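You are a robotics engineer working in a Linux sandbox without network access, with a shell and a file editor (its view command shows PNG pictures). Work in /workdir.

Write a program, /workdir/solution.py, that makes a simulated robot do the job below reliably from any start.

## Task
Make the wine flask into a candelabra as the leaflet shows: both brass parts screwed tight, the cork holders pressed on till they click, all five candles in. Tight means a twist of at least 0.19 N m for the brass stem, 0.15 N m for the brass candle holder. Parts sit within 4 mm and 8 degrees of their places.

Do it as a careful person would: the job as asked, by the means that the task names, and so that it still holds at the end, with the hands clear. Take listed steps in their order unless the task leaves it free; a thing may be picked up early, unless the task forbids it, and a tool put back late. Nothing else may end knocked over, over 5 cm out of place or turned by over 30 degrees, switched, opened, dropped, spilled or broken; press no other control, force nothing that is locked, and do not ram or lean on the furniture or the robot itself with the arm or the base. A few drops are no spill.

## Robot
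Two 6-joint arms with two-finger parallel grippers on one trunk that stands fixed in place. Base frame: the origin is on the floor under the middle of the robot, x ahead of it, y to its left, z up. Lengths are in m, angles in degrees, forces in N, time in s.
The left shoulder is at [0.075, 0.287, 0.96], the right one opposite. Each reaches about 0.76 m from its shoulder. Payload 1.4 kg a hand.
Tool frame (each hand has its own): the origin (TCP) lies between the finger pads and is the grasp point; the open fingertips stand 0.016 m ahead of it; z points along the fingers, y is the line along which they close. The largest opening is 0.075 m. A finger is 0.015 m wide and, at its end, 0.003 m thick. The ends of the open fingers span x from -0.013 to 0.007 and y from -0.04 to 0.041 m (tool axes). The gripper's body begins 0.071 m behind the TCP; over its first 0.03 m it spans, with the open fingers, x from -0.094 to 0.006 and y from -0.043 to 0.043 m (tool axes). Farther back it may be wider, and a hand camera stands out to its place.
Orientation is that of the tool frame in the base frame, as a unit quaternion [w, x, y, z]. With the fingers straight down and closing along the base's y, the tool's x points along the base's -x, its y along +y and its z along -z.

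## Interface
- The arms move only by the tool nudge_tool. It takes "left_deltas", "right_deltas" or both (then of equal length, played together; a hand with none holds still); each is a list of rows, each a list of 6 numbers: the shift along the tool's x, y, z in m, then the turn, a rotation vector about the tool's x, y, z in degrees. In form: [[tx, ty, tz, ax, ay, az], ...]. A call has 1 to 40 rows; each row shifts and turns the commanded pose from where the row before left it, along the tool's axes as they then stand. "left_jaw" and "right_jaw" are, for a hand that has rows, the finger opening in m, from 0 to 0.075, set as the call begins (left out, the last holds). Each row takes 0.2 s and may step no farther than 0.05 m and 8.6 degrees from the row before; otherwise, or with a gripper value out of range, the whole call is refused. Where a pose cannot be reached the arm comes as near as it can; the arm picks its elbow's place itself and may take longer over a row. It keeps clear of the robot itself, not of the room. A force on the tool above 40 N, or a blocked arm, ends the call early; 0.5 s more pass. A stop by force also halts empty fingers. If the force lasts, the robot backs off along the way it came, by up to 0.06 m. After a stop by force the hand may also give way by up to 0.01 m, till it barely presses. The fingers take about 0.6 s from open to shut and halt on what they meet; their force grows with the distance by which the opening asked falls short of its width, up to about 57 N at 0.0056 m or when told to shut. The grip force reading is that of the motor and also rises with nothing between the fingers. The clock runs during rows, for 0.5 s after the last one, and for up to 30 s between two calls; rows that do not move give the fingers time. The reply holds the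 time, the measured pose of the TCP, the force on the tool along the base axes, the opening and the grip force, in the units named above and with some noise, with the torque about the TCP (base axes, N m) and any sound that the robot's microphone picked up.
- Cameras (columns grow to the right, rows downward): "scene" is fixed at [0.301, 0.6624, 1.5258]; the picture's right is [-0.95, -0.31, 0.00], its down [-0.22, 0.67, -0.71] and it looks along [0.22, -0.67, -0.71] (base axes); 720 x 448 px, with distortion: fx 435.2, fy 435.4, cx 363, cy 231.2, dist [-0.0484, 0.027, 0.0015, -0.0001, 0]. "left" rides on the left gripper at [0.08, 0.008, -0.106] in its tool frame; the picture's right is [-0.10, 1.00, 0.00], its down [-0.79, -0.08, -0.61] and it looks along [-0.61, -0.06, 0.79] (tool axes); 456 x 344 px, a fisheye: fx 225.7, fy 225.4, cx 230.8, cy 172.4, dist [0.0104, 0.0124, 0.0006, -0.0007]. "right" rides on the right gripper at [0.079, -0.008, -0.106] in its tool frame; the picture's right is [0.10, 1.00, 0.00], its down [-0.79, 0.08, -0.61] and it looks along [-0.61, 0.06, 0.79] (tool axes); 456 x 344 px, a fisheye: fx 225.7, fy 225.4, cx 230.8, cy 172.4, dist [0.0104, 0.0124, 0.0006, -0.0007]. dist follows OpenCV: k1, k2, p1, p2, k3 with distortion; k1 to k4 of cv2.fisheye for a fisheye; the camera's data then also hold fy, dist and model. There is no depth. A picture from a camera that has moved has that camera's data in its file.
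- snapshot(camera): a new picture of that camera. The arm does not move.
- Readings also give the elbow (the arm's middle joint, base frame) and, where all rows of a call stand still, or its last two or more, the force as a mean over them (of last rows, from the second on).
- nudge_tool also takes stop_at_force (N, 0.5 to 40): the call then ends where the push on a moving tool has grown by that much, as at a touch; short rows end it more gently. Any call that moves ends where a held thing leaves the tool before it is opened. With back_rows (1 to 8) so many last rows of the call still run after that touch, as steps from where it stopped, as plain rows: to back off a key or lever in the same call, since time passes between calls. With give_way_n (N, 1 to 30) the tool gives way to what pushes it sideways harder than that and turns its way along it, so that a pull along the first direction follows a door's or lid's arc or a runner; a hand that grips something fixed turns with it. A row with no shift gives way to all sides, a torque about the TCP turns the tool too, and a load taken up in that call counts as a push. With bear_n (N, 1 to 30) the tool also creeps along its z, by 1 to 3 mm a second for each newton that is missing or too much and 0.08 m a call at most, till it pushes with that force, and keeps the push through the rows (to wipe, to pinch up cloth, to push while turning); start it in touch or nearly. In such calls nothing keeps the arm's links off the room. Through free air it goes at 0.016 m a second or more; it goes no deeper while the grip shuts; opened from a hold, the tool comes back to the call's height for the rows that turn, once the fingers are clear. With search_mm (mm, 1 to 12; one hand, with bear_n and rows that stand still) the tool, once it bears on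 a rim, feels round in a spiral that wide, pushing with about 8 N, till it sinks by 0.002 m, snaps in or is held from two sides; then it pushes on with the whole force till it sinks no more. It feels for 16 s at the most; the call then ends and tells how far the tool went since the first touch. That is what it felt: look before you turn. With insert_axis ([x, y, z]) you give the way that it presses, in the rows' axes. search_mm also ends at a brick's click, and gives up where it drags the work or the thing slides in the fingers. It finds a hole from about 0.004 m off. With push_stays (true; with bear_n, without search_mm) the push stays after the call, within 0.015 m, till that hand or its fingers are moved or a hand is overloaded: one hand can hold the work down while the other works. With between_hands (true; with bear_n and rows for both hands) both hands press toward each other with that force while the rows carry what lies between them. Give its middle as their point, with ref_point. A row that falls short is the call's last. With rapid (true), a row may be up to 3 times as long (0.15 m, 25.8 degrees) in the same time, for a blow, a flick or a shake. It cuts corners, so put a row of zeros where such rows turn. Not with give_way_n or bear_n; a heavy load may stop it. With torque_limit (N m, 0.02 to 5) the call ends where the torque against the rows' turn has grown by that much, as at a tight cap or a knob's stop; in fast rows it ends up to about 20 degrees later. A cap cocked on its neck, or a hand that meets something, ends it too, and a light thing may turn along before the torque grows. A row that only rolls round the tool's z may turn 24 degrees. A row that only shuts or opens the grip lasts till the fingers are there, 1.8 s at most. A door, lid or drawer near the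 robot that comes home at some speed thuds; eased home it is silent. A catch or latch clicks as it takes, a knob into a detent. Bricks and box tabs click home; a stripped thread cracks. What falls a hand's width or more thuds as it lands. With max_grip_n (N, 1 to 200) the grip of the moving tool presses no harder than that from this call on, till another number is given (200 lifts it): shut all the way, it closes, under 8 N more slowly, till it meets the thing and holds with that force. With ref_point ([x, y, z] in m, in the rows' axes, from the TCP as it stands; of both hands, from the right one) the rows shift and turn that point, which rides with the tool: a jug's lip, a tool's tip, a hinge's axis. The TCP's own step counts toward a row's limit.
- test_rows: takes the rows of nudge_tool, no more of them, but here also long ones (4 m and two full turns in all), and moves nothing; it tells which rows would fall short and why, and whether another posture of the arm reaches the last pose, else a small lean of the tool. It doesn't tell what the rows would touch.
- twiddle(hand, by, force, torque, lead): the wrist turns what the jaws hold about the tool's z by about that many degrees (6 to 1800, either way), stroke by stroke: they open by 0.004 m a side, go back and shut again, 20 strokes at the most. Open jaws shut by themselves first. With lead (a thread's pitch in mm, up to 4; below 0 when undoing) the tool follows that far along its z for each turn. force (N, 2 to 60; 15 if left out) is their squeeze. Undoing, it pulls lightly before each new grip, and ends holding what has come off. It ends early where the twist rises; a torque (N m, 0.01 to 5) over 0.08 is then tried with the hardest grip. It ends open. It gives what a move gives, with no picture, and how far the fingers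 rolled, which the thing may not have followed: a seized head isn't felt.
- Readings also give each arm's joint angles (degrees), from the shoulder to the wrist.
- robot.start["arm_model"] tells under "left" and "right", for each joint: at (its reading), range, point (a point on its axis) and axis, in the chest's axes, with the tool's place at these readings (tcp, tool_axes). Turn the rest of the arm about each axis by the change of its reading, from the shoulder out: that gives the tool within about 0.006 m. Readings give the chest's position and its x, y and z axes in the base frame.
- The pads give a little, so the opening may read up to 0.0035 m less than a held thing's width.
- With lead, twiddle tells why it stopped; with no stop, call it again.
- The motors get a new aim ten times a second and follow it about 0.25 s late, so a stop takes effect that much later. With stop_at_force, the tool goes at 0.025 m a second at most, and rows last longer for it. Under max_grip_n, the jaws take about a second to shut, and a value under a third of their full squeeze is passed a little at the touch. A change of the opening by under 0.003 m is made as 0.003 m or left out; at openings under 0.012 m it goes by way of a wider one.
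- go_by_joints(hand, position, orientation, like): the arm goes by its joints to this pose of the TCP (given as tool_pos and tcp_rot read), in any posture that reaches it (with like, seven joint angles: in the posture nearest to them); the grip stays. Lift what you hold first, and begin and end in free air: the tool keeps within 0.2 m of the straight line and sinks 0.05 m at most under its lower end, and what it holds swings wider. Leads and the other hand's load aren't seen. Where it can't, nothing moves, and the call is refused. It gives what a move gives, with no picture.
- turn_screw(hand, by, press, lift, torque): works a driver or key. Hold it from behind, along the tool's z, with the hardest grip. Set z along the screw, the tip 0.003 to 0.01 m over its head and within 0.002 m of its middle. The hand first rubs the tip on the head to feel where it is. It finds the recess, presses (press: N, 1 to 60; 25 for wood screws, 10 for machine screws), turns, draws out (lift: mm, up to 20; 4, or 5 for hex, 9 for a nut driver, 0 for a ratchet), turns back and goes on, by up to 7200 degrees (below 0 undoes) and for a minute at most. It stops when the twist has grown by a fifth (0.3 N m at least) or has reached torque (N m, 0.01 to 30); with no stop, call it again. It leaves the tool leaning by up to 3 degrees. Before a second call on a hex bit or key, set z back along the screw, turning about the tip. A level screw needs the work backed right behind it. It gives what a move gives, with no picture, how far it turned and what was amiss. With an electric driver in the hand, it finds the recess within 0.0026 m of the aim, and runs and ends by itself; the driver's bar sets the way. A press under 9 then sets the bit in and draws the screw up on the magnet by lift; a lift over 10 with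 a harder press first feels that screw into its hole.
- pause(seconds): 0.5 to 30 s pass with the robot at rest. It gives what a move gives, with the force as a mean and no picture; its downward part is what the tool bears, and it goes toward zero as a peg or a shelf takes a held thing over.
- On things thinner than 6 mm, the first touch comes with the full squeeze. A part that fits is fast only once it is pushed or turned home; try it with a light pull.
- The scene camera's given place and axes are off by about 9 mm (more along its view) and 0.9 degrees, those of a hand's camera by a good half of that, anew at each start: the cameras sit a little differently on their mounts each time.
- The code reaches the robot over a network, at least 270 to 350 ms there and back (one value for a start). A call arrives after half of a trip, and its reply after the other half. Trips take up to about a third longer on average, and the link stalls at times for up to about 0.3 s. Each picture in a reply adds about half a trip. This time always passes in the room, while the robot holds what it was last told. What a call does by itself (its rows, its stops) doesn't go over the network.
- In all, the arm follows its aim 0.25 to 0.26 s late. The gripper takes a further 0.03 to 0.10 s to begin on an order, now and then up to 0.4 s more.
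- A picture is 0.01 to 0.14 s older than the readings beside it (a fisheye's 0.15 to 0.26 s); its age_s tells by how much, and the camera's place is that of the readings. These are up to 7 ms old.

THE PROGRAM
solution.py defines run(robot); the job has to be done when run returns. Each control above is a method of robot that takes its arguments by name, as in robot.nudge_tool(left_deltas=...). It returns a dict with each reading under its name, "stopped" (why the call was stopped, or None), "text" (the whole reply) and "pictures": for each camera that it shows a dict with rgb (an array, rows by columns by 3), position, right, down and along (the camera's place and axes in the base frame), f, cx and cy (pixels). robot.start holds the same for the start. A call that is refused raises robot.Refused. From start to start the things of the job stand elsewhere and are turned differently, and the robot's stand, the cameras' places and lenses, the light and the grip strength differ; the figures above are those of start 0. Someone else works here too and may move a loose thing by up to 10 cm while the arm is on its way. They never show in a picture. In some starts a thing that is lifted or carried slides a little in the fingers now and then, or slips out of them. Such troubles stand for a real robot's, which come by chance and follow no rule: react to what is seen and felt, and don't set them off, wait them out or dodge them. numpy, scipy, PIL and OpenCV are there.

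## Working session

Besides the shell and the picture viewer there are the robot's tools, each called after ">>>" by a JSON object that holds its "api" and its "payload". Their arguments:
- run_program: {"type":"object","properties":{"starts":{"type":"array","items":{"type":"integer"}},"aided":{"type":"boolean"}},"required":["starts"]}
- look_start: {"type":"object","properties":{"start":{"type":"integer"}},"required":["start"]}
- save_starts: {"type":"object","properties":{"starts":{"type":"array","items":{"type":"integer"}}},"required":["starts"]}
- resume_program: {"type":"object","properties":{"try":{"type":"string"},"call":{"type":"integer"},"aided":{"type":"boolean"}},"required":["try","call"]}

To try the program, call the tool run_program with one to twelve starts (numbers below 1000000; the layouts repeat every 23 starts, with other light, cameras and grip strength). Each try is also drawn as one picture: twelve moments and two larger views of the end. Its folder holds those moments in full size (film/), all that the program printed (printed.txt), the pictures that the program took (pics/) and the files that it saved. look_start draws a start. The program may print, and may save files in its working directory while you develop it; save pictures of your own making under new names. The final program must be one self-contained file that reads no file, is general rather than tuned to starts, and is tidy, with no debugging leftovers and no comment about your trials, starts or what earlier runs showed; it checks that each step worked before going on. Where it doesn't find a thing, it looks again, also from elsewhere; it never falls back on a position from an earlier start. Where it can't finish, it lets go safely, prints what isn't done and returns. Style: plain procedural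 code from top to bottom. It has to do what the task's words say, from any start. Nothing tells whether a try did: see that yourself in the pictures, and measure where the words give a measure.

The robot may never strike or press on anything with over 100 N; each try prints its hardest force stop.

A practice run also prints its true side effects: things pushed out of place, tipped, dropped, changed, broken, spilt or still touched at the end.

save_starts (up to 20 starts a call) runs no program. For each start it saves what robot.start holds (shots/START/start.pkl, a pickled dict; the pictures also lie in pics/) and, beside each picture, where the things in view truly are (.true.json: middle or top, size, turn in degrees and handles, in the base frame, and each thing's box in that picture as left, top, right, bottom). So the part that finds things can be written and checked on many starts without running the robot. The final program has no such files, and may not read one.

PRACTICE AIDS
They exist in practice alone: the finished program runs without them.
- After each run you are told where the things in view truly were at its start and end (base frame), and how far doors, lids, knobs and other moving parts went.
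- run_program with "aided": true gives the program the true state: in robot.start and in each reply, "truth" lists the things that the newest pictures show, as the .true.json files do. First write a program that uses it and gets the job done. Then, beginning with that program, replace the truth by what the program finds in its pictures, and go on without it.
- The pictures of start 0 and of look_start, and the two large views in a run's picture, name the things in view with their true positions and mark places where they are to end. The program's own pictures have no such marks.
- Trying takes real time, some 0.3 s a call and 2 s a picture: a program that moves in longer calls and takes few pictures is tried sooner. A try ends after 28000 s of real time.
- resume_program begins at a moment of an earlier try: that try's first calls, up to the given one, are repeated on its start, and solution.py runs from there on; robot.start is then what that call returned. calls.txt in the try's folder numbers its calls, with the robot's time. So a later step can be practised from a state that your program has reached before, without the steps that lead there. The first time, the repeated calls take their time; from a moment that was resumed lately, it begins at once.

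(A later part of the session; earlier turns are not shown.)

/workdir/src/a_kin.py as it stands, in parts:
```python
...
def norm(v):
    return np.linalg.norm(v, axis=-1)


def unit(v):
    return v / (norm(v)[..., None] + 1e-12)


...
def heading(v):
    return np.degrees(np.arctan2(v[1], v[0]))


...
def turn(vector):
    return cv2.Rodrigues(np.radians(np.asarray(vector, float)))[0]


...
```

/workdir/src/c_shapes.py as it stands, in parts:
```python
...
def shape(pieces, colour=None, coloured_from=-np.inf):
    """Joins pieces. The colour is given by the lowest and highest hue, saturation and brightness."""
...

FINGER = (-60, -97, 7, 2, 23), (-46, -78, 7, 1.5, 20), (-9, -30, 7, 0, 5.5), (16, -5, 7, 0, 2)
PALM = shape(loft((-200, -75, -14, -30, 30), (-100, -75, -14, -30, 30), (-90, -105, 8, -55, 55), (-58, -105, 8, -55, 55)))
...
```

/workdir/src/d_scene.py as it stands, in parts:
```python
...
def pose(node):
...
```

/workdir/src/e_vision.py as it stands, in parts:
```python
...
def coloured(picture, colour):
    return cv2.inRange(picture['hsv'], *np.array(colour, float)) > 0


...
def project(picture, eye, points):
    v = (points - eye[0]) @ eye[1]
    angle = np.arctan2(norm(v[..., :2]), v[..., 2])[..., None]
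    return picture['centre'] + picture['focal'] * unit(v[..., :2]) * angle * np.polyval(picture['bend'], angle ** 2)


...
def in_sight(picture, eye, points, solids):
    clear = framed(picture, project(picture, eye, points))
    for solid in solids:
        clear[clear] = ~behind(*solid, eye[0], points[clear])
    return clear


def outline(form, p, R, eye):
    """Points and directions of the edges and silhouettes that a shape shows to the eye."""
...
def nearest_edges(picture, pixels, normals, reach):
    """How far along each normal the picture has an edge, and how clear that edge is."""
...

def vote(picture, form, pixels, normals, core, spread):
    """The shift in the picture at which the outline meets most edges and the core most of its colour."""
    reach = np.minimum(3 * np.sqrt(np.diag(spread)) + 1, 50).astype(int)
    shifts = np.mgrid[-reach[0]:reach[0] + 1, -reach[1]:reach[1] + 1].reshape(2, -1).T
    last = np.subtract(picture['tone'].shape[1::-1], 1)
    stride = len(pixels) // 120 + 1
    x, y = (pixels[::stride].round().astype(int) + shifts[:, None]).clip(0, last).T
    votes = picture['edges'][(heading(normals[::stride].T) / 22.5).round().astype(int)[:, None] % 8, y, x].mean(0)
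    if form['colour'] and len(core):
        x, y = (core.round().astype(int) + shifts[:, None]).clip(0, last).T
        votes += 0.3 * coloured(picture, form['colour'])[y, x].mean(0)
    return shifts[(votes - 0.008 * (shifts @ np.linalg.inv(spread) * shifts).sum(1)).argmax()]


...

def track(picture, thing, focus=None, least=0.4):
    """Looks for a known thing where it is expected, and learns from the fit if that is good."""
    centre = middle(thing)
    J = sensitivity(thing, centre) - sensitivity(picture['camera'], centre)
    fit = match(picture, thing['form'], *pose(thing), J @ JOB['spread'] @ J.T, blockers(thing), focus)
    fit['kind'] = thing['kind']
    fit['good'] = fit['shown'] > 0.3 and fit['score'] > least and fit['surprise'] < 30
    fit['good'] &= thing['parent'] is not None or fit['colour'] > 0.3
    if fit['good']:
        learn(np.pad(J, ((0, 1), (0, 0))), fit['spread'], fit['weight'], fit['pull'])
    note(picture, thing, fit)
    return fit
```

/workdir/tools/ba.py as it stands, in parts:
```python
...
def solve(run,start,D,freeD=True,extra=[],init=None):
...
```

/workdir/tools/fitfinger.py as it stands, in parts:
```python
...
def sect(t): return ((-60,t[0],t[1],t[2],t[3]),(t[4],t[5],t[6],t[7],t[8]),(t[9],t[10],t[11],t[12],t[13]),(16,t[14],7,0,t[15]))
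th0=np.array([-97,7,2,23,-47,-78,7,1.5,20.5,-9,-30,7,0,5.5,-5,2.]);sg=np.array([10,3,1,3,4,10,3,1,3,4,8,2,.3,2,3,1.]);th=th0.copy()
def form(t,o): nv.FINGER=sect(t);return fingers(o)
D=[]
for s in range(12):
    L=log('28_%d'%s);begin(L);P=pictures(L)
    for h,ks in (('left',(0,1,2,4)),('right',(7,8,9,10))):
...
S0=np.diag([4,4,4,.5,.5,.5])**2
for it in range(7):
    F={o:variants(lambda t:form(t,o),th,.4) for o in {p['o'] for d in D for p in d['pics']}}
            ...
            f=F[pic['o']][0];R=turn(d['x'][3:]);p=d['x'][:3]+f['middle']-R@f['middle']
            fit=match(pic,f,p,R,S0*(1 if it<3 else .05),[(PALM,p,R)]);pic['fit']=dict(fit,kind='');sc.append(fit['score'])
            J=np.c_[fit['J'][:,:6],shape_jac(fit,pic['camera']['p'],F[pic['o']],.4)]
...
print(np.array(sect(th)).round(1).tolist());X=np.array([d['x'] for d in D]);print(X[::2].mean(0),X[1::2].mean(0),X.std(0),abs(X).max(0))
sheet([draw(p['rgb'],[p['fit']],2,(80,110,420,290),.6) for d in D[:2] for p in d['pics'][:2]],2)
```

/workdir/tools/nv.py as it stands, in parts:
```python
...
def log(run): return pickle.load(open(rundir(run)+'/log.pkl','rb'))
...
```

View /workdir/start0/pics/000_scene.png

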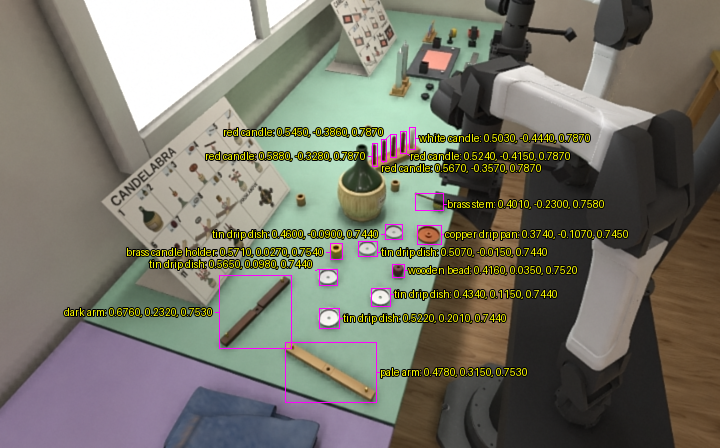

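>>> {"api": "run_program", "payload": {"starts": [12,13,14,15,16,17,18,19,20,21,22], "aided": true}}

```text
start 12: the program ran to its end; ended at 59 s after 35 calls; force stops 0; side effects: none; picture: runs/029_start12/film.png
truly, at the start (base frame, m): copper drip pan middle [0.487, 0.065, 0.745], turned -72.0 degrees; wooden bead middle [0.28, 0.0, 0.752], turned 122.0 degrees; dark arm middle [0.553, 0.263, 0.753], turned -101.0 degrees; pale arm middle [0.495, 0.297, 0.753], turned -89.0 degrees; tin drip dish middle [0.435, 0.193, 0.744], turned 6.0 degrees; red candle middle [0.469, -0.314, 0.787], turned -83.0 degrees; tin drip dish middle [0.285, 0.093, 0.744], turned 166.0 degrees; red candle middle [0.474, -0.35, 0.787], turned -83.0 degrees; tin drip dish middle [0.316, 0.349, 0.744], turned -92.0 degrees; red candle middle [0.478, -0.385, 0.787], turned -83.0 degrees; tin drip dish middle [0.631, -0.062, 0.744], turned -46.0 degrees; red candle middle [0.483, -0.421, 0.787], turned -83.0 degrees; tin drip dish middle [0.341, 0.219, 0.744], turned 161.0 degrees; white candle middle [0.488, -0.457, 0.787], turned -83.0 degrees; brass stem middle [0.388, 0.096, 0.758], turned 21.0 degrees; brass candle holder middle [0.392, -0.169, 0.754], turned -14.0 degrees
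truly, at the end (base frame, m): copper drip pan middle [0.487, 0.065, 0.745], turned -72.0 degrees; wooden bead middle [0.28, 0.0, 0.752], turned 122.0 degrees; dark arm middle [0.553, 0.263, 0.753], turned -101.0 degrees; pale arm middle [0.495, 0.297, 0.753], turned -89.0 degrees; tin drip dish middle [0.435, 0.193, 0.744], turned 6.0 degrees; red candle middle [0.469, -0.314, 0.787], turned -83.0 degrees; tin drip dish middle [0.285, 0.093, 0.744], turned 166.0 degrees; red candle middle [0.474, -0.35, 0.787], turned -83.0 degrees; tin drip dish middle [0.316, 0.349, 0.744], turned -92.0 degrees; red candle middle [0.478, -0.385, 0.787], turned -83.0 degrees; tin drip dish middle [0.631, -0.062, 0.744], turned -46.0 degrees; red candle middle [0.483, -0.421, 0.787], turned -83.0 degrees; tin drip dish middle [0.341, 0.219, 0.744], turned 161.0 degrees; white candle middle [0.488, -0.457, 0.787], turned -83.0 degrees; brass stem middle [0.388, 0.096, 0.758], turned 21.0 degrees; brass candle holder middle [0.392, -0.169, 0.754], turned -14.0 degrees

start 13: the program ran to its end; ended at 59 s after 35 calls; force stops 0; side effects: none; picture: runs/029_start13/film.png
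truly, at the start (base frame, m): copper drip pan middle [0.541, 0.063, 0.745], turned 90.0 degrees; wooden bead middle [0.65, -0.108, 0.752], turned -52.0 degrees; dark arm middle [0.622, 0.127, 0.753], turned 74.0 degrees; pale arm middle [0.524, 0.25, 0.753], turned -94.0 degrees; tin drip dish middle [0.336, 0.168, 0.744], turned 78.0 degrees; red candle middle [0.495, -0.295, 0.787], turned -82.0 degrees; tin drip dish middle [0.264, 0.189, 0.744], turned 20.0 degrees; red candle middle [0.5, -0.33, 0.787], turned -82.0 degrees; tin drip dish middle [0.466, 0.275, 0.744], turned 96.0 degrees; red candle middle [0.505, -0.366, 0.787], turned -82.0 degrees; tin drip dish middle [0.353, 0.395, 0.744], turned 76.0 degrees; red candle middle [0.509, -0.402, 0.787], turned -82.0 degrees; tin drip dish middle [0.392, 0.28, 0.744], turned -8.0 degrees; white candle middle [0.514, -0.438, 0.787], turned -82.0 degrees; brass stem middle [0.343, -0.022, 0.758], turned 26.0 degrees; brass candle holder middle [0.321, -0.127, 0.754], turned 57.0 degrees
truly, at the end (base frame, m): copper drip pan middle [0.541, 0.063, 0.745], turned 90.0 degrees; wooden bead middle [0.65, -0.108, 0.752], turned -52.0 degrees; dark arm middle [0.622, 0.127, 0.753], turned 74.0 degrees; pale arm middle [0.524, 0.25, 0.753], turned -94.0 degrees; tin drip dish middle [0.336, 0.168, 0.744], turned 78.0 degrees; red candle middle [0.495, -0.295, 0.787], turned -82.0 degrees; tin drip dish middle [0.264, 0.189, 0.744], turned 20.0 degrees; red candle middle [0.5, -0.33, 0.787], turned -82.0 degrees; tin drip dish middle [0.466, 0.275, 0.744], turned 96.0 degrees; red candle middle [0.505, -0.366, 0.787], turned -82.0 degrees; tin drip dish middle [0.353, 0.395, 0.744], turned 76.0 degrees; red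 candle middle [0.509, -0.402, 0.787], turned -82.0 degrees; tin drip dish middle [0.392, 0.28, 0.744], turned -8.0 degrees; white candle middle [0.514, -0.438, 0.787], turned -82.0 degrees; brass stem middle [0.343, -0.022, 0.758], turned 26.0 degrees; brass candle holder middle [0.321, -0.127, 0.754], turned 57.0 degrees

start 14: the program ran to its end; ended at 61 s after 35 calls; force stops 0; side effects: none; picture: runs/029_start14/film.png
truly, at the start (base frame, m): copper drip pan middle [0.632, -0.083, 0.745], turned -14.0 degrees; wooden bead middle [0.334, -0.199, 0.752], turned 165.0 degrees; dark arm middle [0.582, 0.216, 0.753], turned -96.0 degrees; pale arm middle [0.465, 0.056, 0.753], turned 4.0 degrees; tin drip dish middle [0.503, 0.182, 0.744], turned -164.0 degrees; red candle middle [0.534, -0.256, 0.787], turned -84.0 degrees; tin drip dish middle [0.416, 0.224, 0.744], turned -163.0 degrees; red candle middle [0.538, -0.292, 0.787], turned -84.0 degrees; tin drip dish middle [0.325, -0.028, 0.744], turned -123.0 degrees; red candle middle [0.541, -0.328, 0.787], turned -84.0 degrees; tin drip dish middle [0.426, 0.118, 0.744], turned 155.0 degrees; red candle middle [0.545, -0.363, 0.787], turned -84.0 degrees; tin drip dish middle [0.424, 0.343, 0.744], turned 60.0 degrees; white candle middle [0.549, -0.399, 0.787], turned -84.0 degrees; brass stem middle [0.645, 0.011, 0.758], turned 25.0 degrees; brass candle holder middle [0.688, -0.233, 0.754], turned 51.0 degrees
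truly, at the end (base frame, m): copper drip pan middle [0.632, -0.083, 0.745], turned -14.0 degrees; wooden bead middle [0.334, -0.199, 0.752], turned 165.0 degrees; dark arm middle [0.582, 0.216, 0.753], turned -96.0 degrees; pale arm middle [0.465, 0.056, 0.753], turned 4.0 degrees; tin drip dish middle [0.503, 0.182, 0.744], turned -164.0 degrees; red candle middle [0.534, -0.256, 0.787], turned -84.0 degrees; tin drip dish middle [0.416, 0.224, 0.744], turned -163.0 degrees; red candle middle [0.538, -0.292, 0.787], turned -84.0 degrees; tin drip dish middle [0.325, -0.028, 0.744], turned -123.0 degrees; red candle middle [0.541, -0.328, 0.787], turned -84.0 degrees; tin drip dish middle [0.426, 0.118, 0.744], turned 155.0 degrees; red candle middle [0.545, -0.363, 0.787], turned -84.0 degrees; tin drip dish middle [0.424, 0.343, 0.744], turned 60.0 degrees; white candle middle [0.549, -0.399, 0.787], turned -84.0 degrees; brass stem middle [0.645, 0.011, 0.758], turned 25.0 degrees; brass candle holder middle [0.688, -0.233, 0.754], turned 51.0 degrees

start 15: the program ran to its end; ended at 61 s after 35 calls; force stops 0; side effects: none; picture: runs/029_start15/film.png
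truly, at the start (base frame, m): copper drip pan middle [0.618, -0.311, 0.745], turned 119.0 degrees; wooden bead middle [0.466, 0.036, 0.752], turned -139.0 degrees; dark arm middle [0.398, 0.183, 0.753], turned -98.0 degrees; pale arm middle [0.542, 0.164, 0.753], turned -104.0 degrees; tin drip dish middle [0.328, -0.181, 0.744], turned -2.0 degrees; red candle middle [0.398, -0.376, 0.787], turned -82.0 degrees; tin drip dish middle [0.567, -0.017, 0.744], turned 34.0 degrees; red candle middle [0.403, -0.412, 0.787], turned -82.0 degrees; tin drip dish middle [0.312, 0.278, 0.744], turned -61.0 degrees; red candle middle [0.408, -0.447, 0.787], turned -82.0 degrees; tin drip dish middle [0.494, 0.315, 0.744], turned 122.0 degrees; red candle middle [0.414, -0.483, 0.787], turned -82.0 degrees; tin drip dish middle [0.28, 0.161, 0.744], turned 25.0 degrees; white candle middle [0.419, -0.519, 0.787], turned -82.0 degrees; brass stem middle [0.645, -0.113, 0.758], turned 45.0 degrees; brass candle holder middle [0.32, -0.475, 0.754], turned -56.0 degrees
truly, at the end (base frame, m): copper drip pan middle [0.618, -0.311, 0.745], turned 119.0 degrees; wooden bead middle [0.466, 0.036, 0.752], turned -139.0 degrees; dark arm middle [0.398, 0.183, 0.753], turned -98.0 degrees; pale arm middle [0.542, 0.164, 0.753], turned -104.0 degrees; tin drip dish middle [0.328, -0.181, 0.744], turned -2.0 degrees; red candle middle [0.398, -0.376, 0.787], turned -82.0 degrees; tin drip dish middle [0.567, -0.017, 0.744], turned 34.0 degrees; red candle middle [0.403, -0.412, 0.787], turned -82.0 degrees; tin drip dish middle [0.312, 0.278, 0.744], turned -61.0 degrees; red candle middle [0.408, -0.447, 0.787], turned -82.0 degrees; tin drip dish middle [0.494, 0.315, 0.744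], turned 122.0 degrees; red candle middle [0.414, -0.483, 0.787], turned -82.0 degrees; tin drip dish middle [0.28, 0.161, 0.744], turned 25.0 degrees; white candle middle [0.419, -0.519, 0.787], turned -82.0 degrees; brass stem middle [0.645, -0.113, 0.758], turned 45.0 degrees; brass candle holder middle [0.32, -0.475, 0.754], turned -56.0 degrees

start 16: the program ran to its end; ended at 62 s after 36 calls; force stops 0; side effects: none; picture: runs/029_start16/film.png
truly, at the start (base frame, m): copper drip pan middle [0.341, 0.177, 0.745], turned -166.0 degrees; wooden bead middle [0.363, 0.086, 0.752], turned 124.0 degrees; dark arm middle [0.555, 0.27, 0.753], turned -87.0 degrees; pale arm middle [0.499, 0.3, 0.753], turned 90.0 degrees; tin drip dish middle [0.308, 0.018, 0.744], turned 87.0 degrees; red candle middle [0.426, -0.235, 0.787], turned -86.0 degrees; tin drip dish middle [0.32, 0.32, 0.744], turned 20.0 degrees; red candle middle [0.428, -0.271, 0.787], turned -86.0 degrees; tin drip dish middle [0.496, 0.135, 0.744], turned 137.0 degrees; red candle middle [0.431, -0.307, 0.787], turned -86.0 degrees; tin drip dish middle [0.321, -0.092, 0.744], turned 175.0 degrees; red candle middle [0.434, -0.343, 0.787], turned -86.0 degrees; tin drip dish middle [0.43, 0.273, 0.744], turned -65.0 degrees; white candle middle [0.436, -0.379, 0.787], turned -86.0 degrees; brass stem middle [0.643, -0.158, 0.758], turned -121.0 degrees; brass candle holder middle [0.636, -0.254, 0.754], turned -173.0 degrees
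truly, at the end (base frame, m): copper drip pan middle [0.341, 0.177, 0.745], turned -166.0 degrees; wooden bead middle [0.363, 0.086, 0.752], turned 124.0 degrees; dark arm middle [0.555, 0.27, 0.753], turned -87.0 degrees; pale arm middle [0.499, 0.3, 0.753], turned 90.0 degrees; tin drip dish middle [0.308, 0.018, 0.744], turned 87.0 degrees; red candle middle [0.426, -0.235, 0.787], turned -86.0 degrees; tin drip dish middle [0.32, 0.32, 0.744], turned 20.0 degrees; red candle middle [0.428, -0.271, 0.787], turned -86.0 degrees; tin drip dish middle [0.496, 0.135, 0.744], turned 137.0 degrees; red candle middle [0.431, -0.307, 0.787], turned -86.0 degrees; tin drip dish middle [0.321, -0.092, 0.744], turned 175.0 degrees; red candle middle [0.434, -0.343, 0.787], turned -86.0 degrees; tin drip dish middle [0.43, 0.273, 0.744], turned -65.0 degrees; white candle middle [0.436, -0.379, 0.787], turned -86.0 degrees; brass stem middle [0.643, -0.158, 0.758], turned -121.0 degrees; brass candle holder middle [0.636, -0.254, 0.754], turned -173.0 degrees

start 17: the program ran to its end; ended at 61 s after 35 calls; force stops 0; side effects: none; picture: runs/029_start17/film.png
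truly, at the start (base frame, m): copper drip pan middle [0.602, -0.051, 0.745], turned 85.0 degrees; wooden bead middle [0.578, 0.084, 0.752], turned -174.0 degrees; dark arm middle [0.59, 0.285, 0.753], turned -86.0 degrees; pale arm middle [0.429, 0.285, 0.753], turned -5.0 degrees; tin drip dish middle [0.487, 0.097, 0.744], turned 135.0 degrees; red candle middle [0.372, -0.362, 0.787], turned -60.0 degrees; tin drip dish middle [0.36, 0.09, 0.744], turned 104.0 degrees; red candle middle [0.39, -0.393, 0.787], turned -60.0 degrees; tin drip dish middle [0.499, 0.187, 0.744], turned -59.0 degrees; red candle middle [0.408, -0.424, 0.787], turned -60.0 degrees; tin drip dish middle [0.291, 0.198, 0.744], turned 81.0 degrees; red candle middle [0.426, -0.455, 0.787], turned -60.0 degrees; tin drip dish middle [0.39, -0.046, 0.744], turned 166.0 degrees; white candle middle [0.443, -0.487, 0.787], turned -60.0 degrees; brass stem middle [0.293, -0.13, 0.758], turned 106.0 degrees; brass candle holder middle [0.61, -0.145, 0.754], turned -82.0 degrees
truly, at the end (base frame, m): copper drip pan middle [0.602, -0.051, 0.745], turned 85.0 degrees; wooden bead middle [0.578, 0.084, 0.752], turned -174.0 degrees; dark arm middle [0.59, 0.285, 0.753], turned -86.0 degrees; pale arm middle [0.429, 0.285, 0.753], turned -5.0 degrees; tin drip dish middle [0.487, 0.097, 0.744], turned 135.0 degrees; red candle middle [0.372, -0.362, 0.787], turned -60.0 degrees; tin drip dish middle [0.36, 0.09, 0.744], turned 104.0 degrees; red candle middle [0.39, -0.393, 0.787], turned -60.0 degrees; tin drip dish middle [0.499, 0.187, 0.744], turned -59.0 degrees; red candle middle [0.408, -0.424, 0.787], turned -60.0 degrees; tin drip dish middle [0.291, 0.198, 0.744], turned 81.0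 degrees; red candle middle [0.426, -0.455, 0.787], turned -60.0 degrees; tin drip dish middle [0.39, -0.046, 0.744], turned 166.0 degrees; white candle middle [0.443, -0.487, 0.787], turned -60.0 degrees; brass stem middle [0.293, -0.13, 0.758], turned 106.0 degrees; brass candle holder middle [0.61, -0.145, 0.754], turned -82.0 degrees

start 18: the program ran to its end; ended at 59 s after 35 calls; force stops 0; side effects: none; picture: runs/029_start18/film.png
truly, at the start (base frame, m): copper drip pan middle [0.65, 0.015, 0.745], turned 1.0 degrees; wooden bead middle [0.447, 0.184, 0.752], turned -23.0 degrees; dark arm middle [0.63, 0.215, 0.753], turned 92.0 degrees; pale arm middle [0.528, 0.209, 0.753], turned -79.0 degrees; tin drip dish middle [0.376, 0.165, 0.744], turned 106.0 degrees; red candle middle [0.561, -0.454, 0.787], turned -126.0 degrees; tin drip dish middle [0.368, 0.328, 0.744], turned 6.0 degrees; red candle middle [0.54, -0.483, 0.787], turned -126.0 degrees; tin drip dish middle [0.443, 0.295, 0.744], turned -2.0 degrees; red candle middle [0.519, -0.512, 0.787], turned -126.0 degrees; tin drip dish middle [0.553, 0.028, 0.744], turned -123.0 degrees; red candle middle [0.498, -0.541, 0.787], turned -126.0 degrees; tin drip dish middle [0.361, 0.259, 0.744], turned -25.0 degrees; white candle middle [0.477, -0.57, 0.787], turned -126.0 degrees; brass stem middle [0.419, 0.059, 0.758], turned -166.0 degrees; brass candle holder middle [0.412, -0.076, 0.754], turned 83.0 degrees
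truly, at the end (base frame, m): copper drip pan middle [0.65, 0.015, 0.745], turned 1.0 degrees; wooden bead middle [0.447, 0.184, 0.752], turned -23.0 degrees; dark arm middle [0.63, 0.215, 0.753], turned 92.0 degrees; pale arm middle [0.528, 0.209, 0.753], turned -79.0 degrees; tin drip dish middle [0.376, 0.165, 0.744], turned 106.0 degrees; red candle middle [0.561, -0.454, 0.787], turned -126.0 degrees; tin drip dish middle [0.368, 0.328, 0.744], turned 6.0 degrees; red candle middle [0.54, -0.483, 0.787], turned -126.0 degrees; tin drip dish middle [0.443, 0.295, 0.744], turned -2.0 degrees; red candle middle [0.519, -0.512, 0.787], turned -126.0 degrees; tin drip dish middle [0.553, 0.028, 0.744], turned -123.0 degrees; red candle middle [0.498, -0.541, 0.787], turned -126.0 degrees; tin drip dish middle [0.361, 0.259, 0.744], turned -25.0 degrees; white candle middle [0.477, -0.57, 0.787], turned -126.0 degrees; brass stem middle [0.419, 0.059, 0.758], turned -166.0 degrees; brass candle holder middle [0.412, -0.076, 0.754], turned 83.0 degrees

start 19: the program ran to its end; ended at 57 s after 35 calls; force stops 0; side effects: none; picture: runs/029_start19/film.png
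truly, at the start (base frame, m): copper drip pan middle [0.3, -0.145, 0.745], turned 47.0 degrees; wooden bead middle [0.276, 0.338, 0.752], turned -172.0 degrees; dark arm middle [0.555, 0.273, 0.753], turned -90.0 degrees; pale arm middle [0.383, 0.163, 0.753], turned -87.0 degrees; tin drip dish middle [0.328, -0.037, 0.744], turned -48.0 degrees; red candle middle [0.641, -0.172, 0.787], turned -99.0 degrees; tin drip dish middle [0.345, 0.336, 0.744], turned -120.0 degrees; red candle middle [0.636, -0.207, 0.787], turned -99.0 degrees; tin drip dish middle [0.324, 0.153, 0.744], turned -158.0 degrees; red candle middle [0.63, -0.243, 0.787], turned -99.0 degrees; tin drip dish middle [0.303, 0.075, 0.744], turned 175.0 degrees; red candle middle [0.625, -0.278, 0.787], turned -99.0 degrees; tin drip dish middle [0.497, 0.125, 0.744], turned -3.0 degrees; white candle middle [0.619, -0.314, 0.787], turned -99.0 degrees; brass stem middle [0.43, -0.17, 0.758], turned 153.0 degrees; brass candle holder middle [0.544, -0.156, 0.754], turned 113.0 degrees
truly, at the end (base frame, m): copper drip pan middle [0.3, -0.145, 0.745], turned 47.0 degrees; wooden bead middle [0.276, 0.338, 0.752], turned -172.0 degrees; dark arm middle [0.555, 0.273, 0.753], turned -90.0 degrees; pale arm middle [0.383, 0.163, 0.753], turned -87.0 degrees; tin drip dish middle [0.328, -0.037, 0.744], turned -48.0 degrees; red candle middle [0.641, -0.172, 0.787], turned -99.0 degrees; tin drip dish middle [0.345, 0.336, 0.744], turned -120.0 degrees; red candle middle [0.636, -0.207, 0.787], turned -99.0 degrees; tin drip dish middle [0.324, 0.153, 0.744], turned -158.0 degrees; red candle middle [0.63, -0.243, 0.787], turned -99.0 degrees; tin drip dish middle [0.303, 0.075, 0.744],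 turned 175.0 degrees; red candle middle [0.625, -0.278, 0.787], turned -99.0 degrees; tin drip dish middle [0.497, 0.125, 0.744], turned -3.0 degrees; white candle middle [0.619, -0.314, 0.787], turned -99.0 degrees; brass stem middle [0.43, -0.17, 0.758], turned 153.0 degrees; brass candle holder middle [0.544, -0.156, 0.754], turned 113.0 degrees

start 20: the program ran to its end; ended at 59 s after 35 calls; force stops 0; side effects: none; picture: runs/029_start20/film.png
truly, at the start (base frame, m): copper drip pan middle [0.537, 0.115, 0.745], turned -91.0 degrees; wooden bead middle [0.472, 0.12, 0.752], turned 52.0 degrees; dark arm middle [0.604, 0.377, 0.753], turned 65.0 degrees; pale arm middle [0.49, 0.294, 0.753], turned 76.0 degrees; tin drip dish middle [0.354, 0.051, 0.744], turned -78.0 degrees; red candle middle [0.491, -0.211, 0.787], turned -121.0 degrees; tin drip dish middle [0.621, 0.062, 0.744], turned -94.0 degrees; red candle middle [0.472, -0.242, 0.787], turned -121.0 degrees; tin drip dish middle [0.352, 0.151, 0.744], turned 176.0 degrees; red candle middle [0.454, -0.273, 0.787], turned -121.0 degrees; tin drip dish middle [0.359, 0.317, 0.744], turned -159.0 degrees; red candle middle [0.435, -0.303, 0.787], turned -121.0 degrees; tin drip dish middle [0.461, 0.473, 0.744], turned -35.0 degrees; white candle middle [0.417, -0.334, 0.787], turned -121.0 degrees; brass stem middle [0.265, 0.011, 0.758], turned -172.0 degrees; brass candle holder middle [0.344, -0.142, 0.754], turned 8.0 degrees
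truly, at the end (base frame, m): copper drip pan middle [0.537, 0.115, 0.745], turned -91.0 degrees; wooden bead middle [0.472, 0.12, 0.752], turned 52.0 degrees; dark arm middle [0.604, 0.377, 0.753], turned 65.0 degrees; pale arm middle [0.49, 0.294, 0.753], turned 76.0 degrees; tin drip dish middle [0.354, 0.051, 0.744], turned -78.0 degrees; red candle middle [0.491, -0.211, 0.787], turned -121.0 degrees; tin drip dish middle [0.621, 0.062, 0.744], turned -94.0 degrees; red candle middle [0.472, -0.242, 0.787], turned -121.0 degrees; tin drip dish middle [0.352, 0.151, 0.744], turned 176.0 degrees; red candle middle [0.454, -0.273, 0.787], turned -121.0 degrees; tin drip dish middle [0.359, 0.317, 0.744], turned -159.0 degrees; red candle middle [0.435, -0.303, 0.787], turned -121.0 degrees; tin drip dish middle [0.461, 0.473, 0.744], turned -35.0 degrees; white candle middle [0.417, -0.334, 0.787], turned -121.0 degrees; brass stem middle [0.265, 0.011, 0.758], turned -172.0 degrees; brass candle holder middle [0.344, -0.142, 0.754], turned 8.0 degrees

start 21: the program ran to its end; ended at 58 s after 35 calls; force stops 0; side effects: none; picture: runs/029_start21/film.png
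truly, at the start (base frame, m): wooden bead middle [0.462, 0.032, 0.752], turned -147.0 degrees; dark arm middle [0.563, 0.158, 0.753], turned -86.0 degrees; pale arm middle [0.484, 0.373, 0.753], turned -159.0 degrees; tin drip dish middle [0.395, 0.124, 0.744], turned -65.0 degrees; red candle middle [0.558, -0.368, 0.787], turned -71.0 degrees; tin drip dish middle [0.305, 0.071, 0.744], turned -163.0 degrees; red candle middle [0.57, -0.402, 0.787], turned -71.0 degrees; tin drip dish middle [0.303, 0.197, 0.744], turned 156.0 degrees; red candle middle [0.582, -0.436, 0.787], turned -71.0 degrees; tin drip dish middle [0.331, -0.003, 0.744], turned 65.0 degrees; red candle middle [0.594, -0.47, 0.787], turned -71.0 degrees; tin drip dish middle [0.443, 0.256, 0.744], turned 75.0 degrees; white candle middle [0.606, -0.504, 0.787], turned -71.0 degrees; brass stem middle [0.321, 0.351, 0.758], turned -139.0 degrees; brass candle holder middle [0.58, -0.303, 0.754], turned 127.0 degrees; cork candle holder middle [0.329, -0.071, 0.754], turned 136.0 degrees
truly, at the end (base frame, m): copper drip pan middle [0.666, -0.136, 0.745], turned -97.0 degrees; wooden bead middle [0.462, 0.032, 0.752], turned -147.0 degrees; dark arm middle [0.563, 0.158, 0.753], turned -86.0 degrees; pale arm middle [0.484, 0.373, 0.753], turned -159.0 degrees; tin drip dish middle [0.395, 0.124, 0.744], turned -65.0 degrees; red candle middle [0.558, -0.368, 0.787], turned -71.0 degrees; tin drip dish middle [0.305, 0.071, 0.744], turned -163.0 degrees; red candle middle [0.57, -0.402, 0.787], turned -71.0 degrees; tin drip dish middle [0.303, 0.197, 0.744], turned 156.0 degrees; red candle middle [0.582, -0.436, 0.787], turned -71.0 degrees; tin drip dish middle [0.331, -0.003,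 0.744], turned 65.0 degrees; red candle middle [0.594, -0.47, 0.787], turned -71.0 degrees; tin drip dish middle [0.443, 0.256, 0.744], turned 75.0 degrees; white candle middle [0.606, -0.504, 0.787], turned -71.0 degrees; brass stem middle [0.321, 0.351, 0.758], turned -139.0 degrees; brass candle holder middle [0.58, -0.303, 0.754], turned 127.0 degrees

start 22: the program ran to its end; ended at 60 s after 35 calls; force stops 0; side effects: none; picture: runs/029_start22/film.png
truly, at the start (base frame, m): copper drip pan middle [0.556, -0.042, 0.745], turned -105.0 degrees; wooden bead middle [0.386, 0.045, 0.752], turned -132.0 degrees; dark arm middle [0.524, 0.265, 0.753], turned 68.0 degrees; pale arm middle [0.438, 0.136, 0.753], turned -95.0 degrees; tin drip dish middle [0.411, 0.37, 0.744], turned -97.0 degrees; red candle middle [0.436, -0.212, 0.787], turned -90.0 degrees; tin drip dish middle [0.227, -0.045, 0.744], turned -147.0 degrees; red candle middle [0.436, -0.248, 0.787], turned -90.0 degrees; tin drip dish middle [0.328, 0.34, 0.744], turned -141.0 degrees; red candle middle [0.436, -0.284, 0.787], turned -90.0 degrees; tin drip dish middle [0.25, 0.107, 0.744], turned 170.0 degrees; red candle middle [0.436, -0.32, 0.787], turned -90.0 degrees; tin drip dish middle [0.236, 0.188, 0.744], turned 79.0 degrees; white candle middle [0.437, -0.356, 0.787], turned -90.0 degrees; brass stem middle [0.333, 0.217, 0.758], turned 170.0 degrees; brass candle holder middle [0.225, -0.206, 0.754], turned 176.0 degrees
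truly, at the end (base frame, m): copper drip pan middle [0.556, -0.042, 0.745], turned -105.0 degrees; wooden bead middle [0.386, 0.045, 0.752], turned -132.0 degrees; dark arm middle [0.524, 0.265, 0.753], turned 68.0 degrees; pale arm middle [0.438, 0.136, 0.753], turned -95.0 degrees; tin drip dish middle [0.411, 0.37, 0.744], turned -97.0 degrees; red candle middle [0.436, -0.212, 0.787], turned -90.0 degrees; tin drip dish middle [0.227, -0.045, 0.744], turned -147.0 degrees; red candle middle [0.436, -0.248, 0.787], turned -90.0 degrees; tin drip dish middle [0.328, 0.34, 0.744], turned -141.0 degrees; red candle middle [0.436, -0.284, 0.787], turned -90.0 degrees; tin drip dish middle [0.25, 0.107, 0.744], turned 170.0 degrees; red candle middle [0.436, -0.32, 0.787], turned -90.0 degrees; tin drip dish middle [0.236, 0.188, 0.744], turned 79.0 degrees; white candle middle [0.437, -0.356, 0.787], turned -90.0 degrees; brass stem middle [0.333, 0.217, 0.758], turned 170.0 degrees; brass candle holder middle [0.225, -0.206, 0.754], turned 176.0 degrees
```

```bash
cd /workdir && cat runs/027_start0/say.txt | head -50; ls old; ./py tools/sheet.py 28_7 "range(14)" 1 4
```

```text
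[848|0] [14.41  0.   20.49]
[866|3]    -- (1.0 -0.5 3.2|1.7) (1.3 -0.3 3.1|2.0) (1.5 -0.1 3.1|2.3) (1.7 0.3 2.8|2.5) (2.5 0.8 2.9|2.8) (2.9 0.3 2.8|3.0)
[874|5]    -- (3.5 1.1 3.4|1.7)
[892|7]    -- (1.4 -0.9 3.3|1.7) (2.4 0.1 3.5|1.9) (2.7 -0.1 3.4|2.2) (2.6 -0.7 3.1|2.4) (3.2 -0.5 3.1|2.7)
[906|9]    -- (4.6 2.9 3.6|1.7)
[921|11]    -- (1.8 -0.3 3.6|1.7) (3.2 -0.6 3.4|1.9)
[938|13]    -- (5.2 1.8 3.4|1.7)
[954|15]    -- (4.8 0.5 3.7|1.8)
[959|18] 2 [-5.05  3.9   8.94] [-0.94  1.29 -1.96  1.94 -1.25  0.26] [0.408, 0.0, 0.969] 0
[961|19] 4 [-9.78  1.95  0.58] [-0.4   0.4   1.13  1.19 -0.76  0.51] [0.408, 0.0, 0.969] 0
[963|20] 6 [-10.86   2.69   0.1 ] [-0.4   1.99  1.66  3.74 -0.67  0.48] [0.408, 0.0, 0.969] 0
[965|21] 8 [-10.74   2.61  -0.39] [-0.26  2.58  2.39  5.02 -0.51  0.55] [0.408, 0.0, 0.969] 0
[967|22] 10 [-10.87   2.46  -0.9 ] [-0.29  3.33  2.9   6.34 -0.51  0.44] [0.408, 0.0, 0.969] 0
[969|23] 12 [-11.33   2.37  -1.44] [-0.35  3.95  3.65  7.42 -0.55  0.49] [0.408, 0.0, 0.969] 0
[971|24] 14 [-11.43   0.99  -2.27] [-0.24  4.56  4.4   8.45 -0.46  0.46] [0.408, 0.0, 0.969] 0
[973|25] 16 [-10.66   1.11  -3.5 ] [-0.35  5.26  4.75 10.35 -0.56  0.29] [0.408, 0.0, 0.969] 0
[975|26] 18 [-11.04   0.8   -4.96] [-0.39  6.07  5.24 11.45 -0.53  0.23] [0.408, 0.0, 0.969] 0
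[977|27] 20 [-11.15   0.67  -7.  ] [-0.42  6.69  5.9  12.75 -0.54  0.18] [0.408, 0.0, 0.969] 0
[979|28] 22 [-11.05   0.75  -9.41] [-0.46  7.39  6.48 14.12 -0.58  0.14] [0.408, 0.0, 0.969] 0
[981|29] 24 [-10.22   0.43 -13.38] [-0.4   7.89  7.22 15.35 -0.53  0.11] [0.408, 0.0, 0.969] 0
[986|32]    T pale [408.   0. 969.] 1.00 0 [0.956, 0.982]
[986|32] real 455.34 cpu 1.11
a_kin.py
b_motion.py
t0.py
15
```

View /workdir/v/a.png

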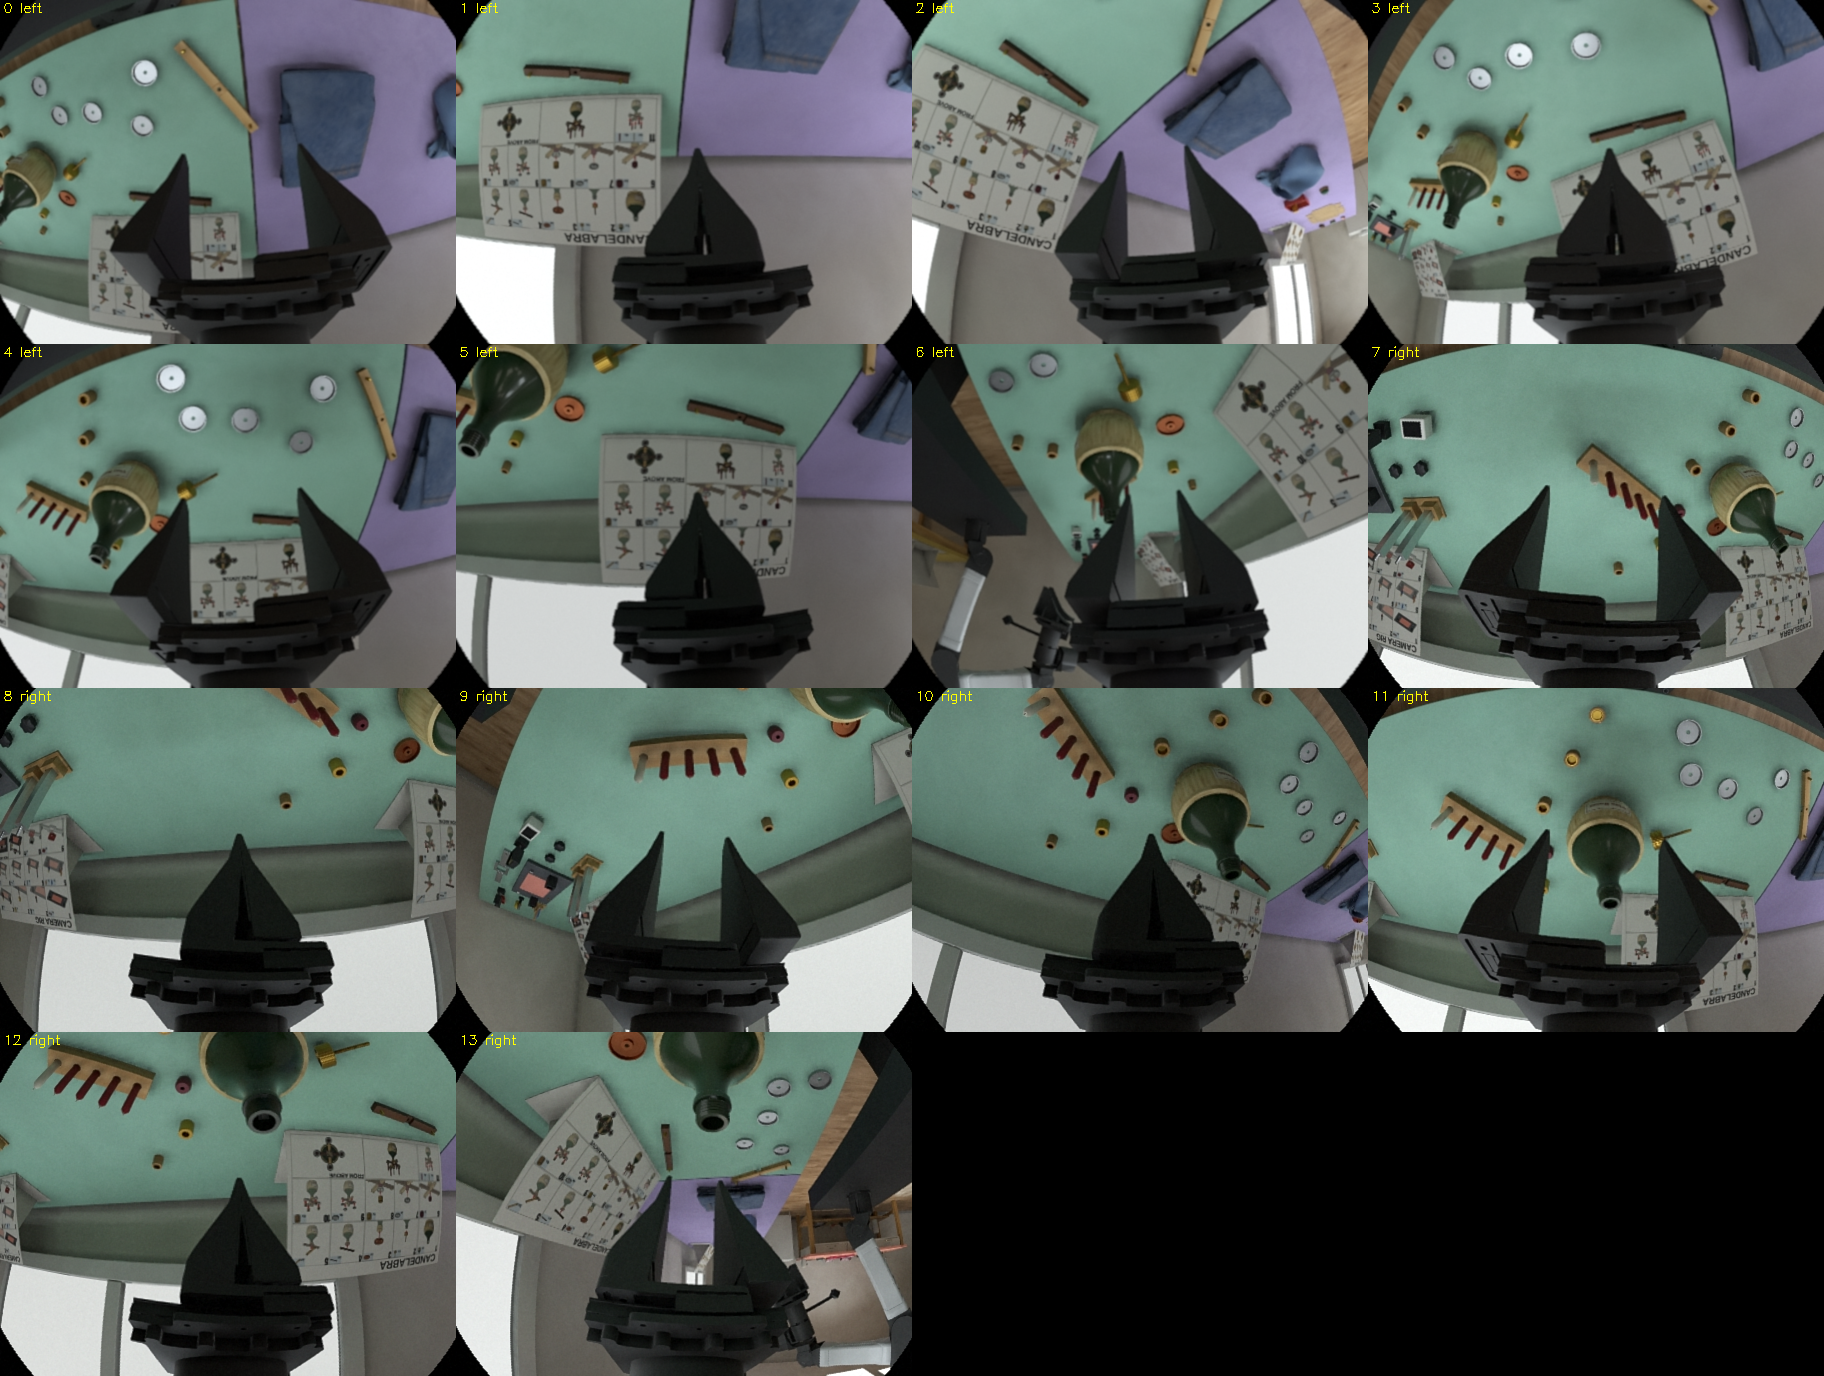

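```bash
cd /workdir && python3 - <<'E'
import re
s=open('src/c_shapes.py').read()
s=s.replace("FINGER = (-60, -97, 7, 2, 23), (-46, -78, 7, 1.5, 20), (-9, -30, 7, 0, 5.5), (16, -5, 7, 0, 2)","FINGER = (-60, -97, 8.5, 1.9, 22.9), (-52.2, -60.7, 8.9, 2, 22.5), (-11.5, -26.5, 8, 0.1, 6.2), (16, -7, 7, 0, 1.7)")
open('src/c_shapes.py','w').write(s)
s=open('src/e_vision.py').read()
a=s.index('def vote(');b=s.index('def track(')
s=s[:a]+'''def vote(picture, form, pixels, normals, core, motion):
    """The mix of these motions at which the outline meets most edges and the core most of its colour."""
    mean = motion.mean(0)
    by_shift = mean @ np.linalg.inv(mean.T @ mean + 0.1 * np.eye(2))
    warp = np.matvec((np.eye(len(mean)) - by_shift @ mean.T) @ (motion - mean), normals)
    _, sizes, modes = np.linalg.svd(warp / np.sqrt(len(warp)), full_matrices=False)
    reach = np.minimum(3 * norm(mean.T) + 1, 45).astype(int)
    shifts = np.mgrid[-reach[0]:reach[0] + 1, -reach[1]:reach[1] + 1].reshape(2, -1).T
    last = np.subtract(picture['tone'].shape[1::-1], 1)
    base = -0.008 * norm(shifts @ by_shift.T) ** 2
    if len(core):
        x, y = (core.round().astype(int) + shifts[:, None]).clip(0, last).T
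        base += 0.3 * coloured(picture, form['colour'])[y, x].mean(0)
    some = slice(None, None, len(pixels) // 120 + 1)
    way = (heading(normals[some].T) / 22.5).round().astype(int)[:, None] % 8
    steps, results = min(int(1.3 * sizes[0]), 6), []
    for amount in np.arange(-steps, steps + 1) * 2.5 / max(steps, 2):
        x, y = ((pixels + amount * modes[0] @ motion)[some].round().astype(int) + shifts[:, None]).clip(0, last).T
        votes = picture['edges'][way, y, x].mean(0) + base - 0.008 * amount ** 2
        results.append((votes.max(), amount, by_shift @ shifts[votes.argmax()] + amount * modes[0]))
    return max(results)[2]


def match(picture, form, p, R, spread, solids, focus=None):
    """Fits a shape to the picture, from a pose that may be off by spread (shift and turn about its middle)."""
    eye = pose(picture['camera'])
    centre = p + R @ form['middle']
    grain = norm(centre - eye[0]) / picture['focal'][0]
    spread = np.pad(spread, (0, 1)) + np.diag([0.15 * grain] * 3 + [20 * grain / form['size'].max()] * 3 + [0.35]) ** 2
    change = np.zeros(7)
    for reach in (0, 4, 3, 2, 1.5, 1.5):
        axes = turn(change[3:6]) @ R
        origin = centre + change[:3] - axes @ form['middle']
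        points, directions = outline(form, origin, axes, eye[0])
        clear = in_sight(picture, eye, points, solids)
        shown = clear.mean()
        if focus is not None:
            clear &= norm(points - focus) < 60
        if clear.sum() < 10:
            return dict(score=0, colour=0, shown=0)
        points, directions = points[clear], directions[clear]
        pixels = project(picture, eye, points)
        by_shift = (project(picture, eye, points[:, None] + 0.1 * np.eye(3)) - pixels[:, None]) / 0.1
        by_turn = np.radians(np.cross((points - centre - change[:3])[..., None], by_shift, axis=1))
        motion = np.concatenate([by_shift, by_turn], 1)
        normals = unit(np.vecmat(directions, by_shift))[:, ::-1] * [1, -1]
        core = origin + form['core'] @ axes.T
        core = project(picture, eye, core[in_sight(picture, eye, core, solids)])
        if not reach:
            unit_changes = np.linalg.cholesky(spread[:6, :6])
            change[:6] = unit_changes @ vote(picture, form, pixels, normals, core, unit_changes.T @ motion)
            continue
        outward = np.sign(((pixels - project(picture, eye, centre + change[:3])) * normals).sum(1))
        J = np.c_[np.matvec(motion, normals), outward]
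        offset, clarity = nearest_edges(picture, pixels, normals, reach)
        weights = clarity / (1 + (offset / (0.4 * reach)) ** 2) / (0.6 ** 2 + len(J) / 400)
        weight, pull = J.T * weights @ J, J.T * weights @ (offset + J @ change)
        change = spread @ np.linalg.solve(np.eye(7) + weight @ spread, pull)
    x, y = pixels.round().astype(int).T
    aligned = picture['edges'][(heading(normals.T) / 22.5).round().astype(int) % 8, y, x]
    x, y = core.round().astype(int).T
    return dict(points=points, normals=normals, J=J, weights=weights, change=change, p=origin, R=axes, spread=spread, weight=weight, pull=pull, shown=shown, pixels=pixels,
                score=np.mean(np.sqrt(clarity * aligned) * np.exp(-offset ** 2)), core=core, offset=offset,
                colour=coloured(picture, form['colour'])[y, x].mean() if len(core) else 1,
                surprise=change @ np.linalg.solve(spread, change))


'''+s[b:]
open('src/e_vision.py','w').write(s)
s=open('tools/fitfinger.py').read()
s=s.replace("th0=np.array([-97,7,2,23,-47,-78,7,1.5,20.5,-9,-30,7,0,5.5,-5,2.])","th0=np.array([-97,8.5,1.9,22.9,-52.2,-60.7,8.9,2,22.5,-11.5,-26.5,8,0.1,6.2,-7,1.7])")
s=s.replace("for s in range(12):\n    L=log('28_%d'%s)","for s in range(0,23,2):\n    L=log(sv(s))").replace("range(7)","range(5)").replace("1 if it<3 else","1 if it<2 else")
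s=s.replace("for d in D[:2] for p in d['pics'][:2]]","for p in sorted([p for d in D for p in d['pics']],key=lambda p:p['fit']['score'])[:4]]")
open('tools/fitfinger.py','w').write(s)
open('tools/nv.py','a').write("def sv(s): return '%d_%d'%(28 if s<12 else 29,s)\n")
E
time ./py tools/fitfinger.py
```

```text
0 0.639 0.29
1 0.66 0.55
2 0.665 0.55
3 0.666 0.55
4 0.664 0.55
[[-60.0, -97.0, 8.4, 2.1, 23.0], [-52.7, -59.5, 8.9, 2.0, 22.9], [-11.0, -26.5, 7.9, 0.1, 6.2], [16.0, -6.7, 7.0, 0.0, 1.7]]
[-2.35 -1.   -1.79  0.18  0.19  0.06] [ 3.96 -1.24 -4.69 -0.02  0.15  0.03] [4.62 3.   4.61 0.33 0.25 0.24] [10.88  7.3  13.23  0.68  0.59  0.67]
real	0m30.861s
user	0m30.353s
sys	0m0.503s
```

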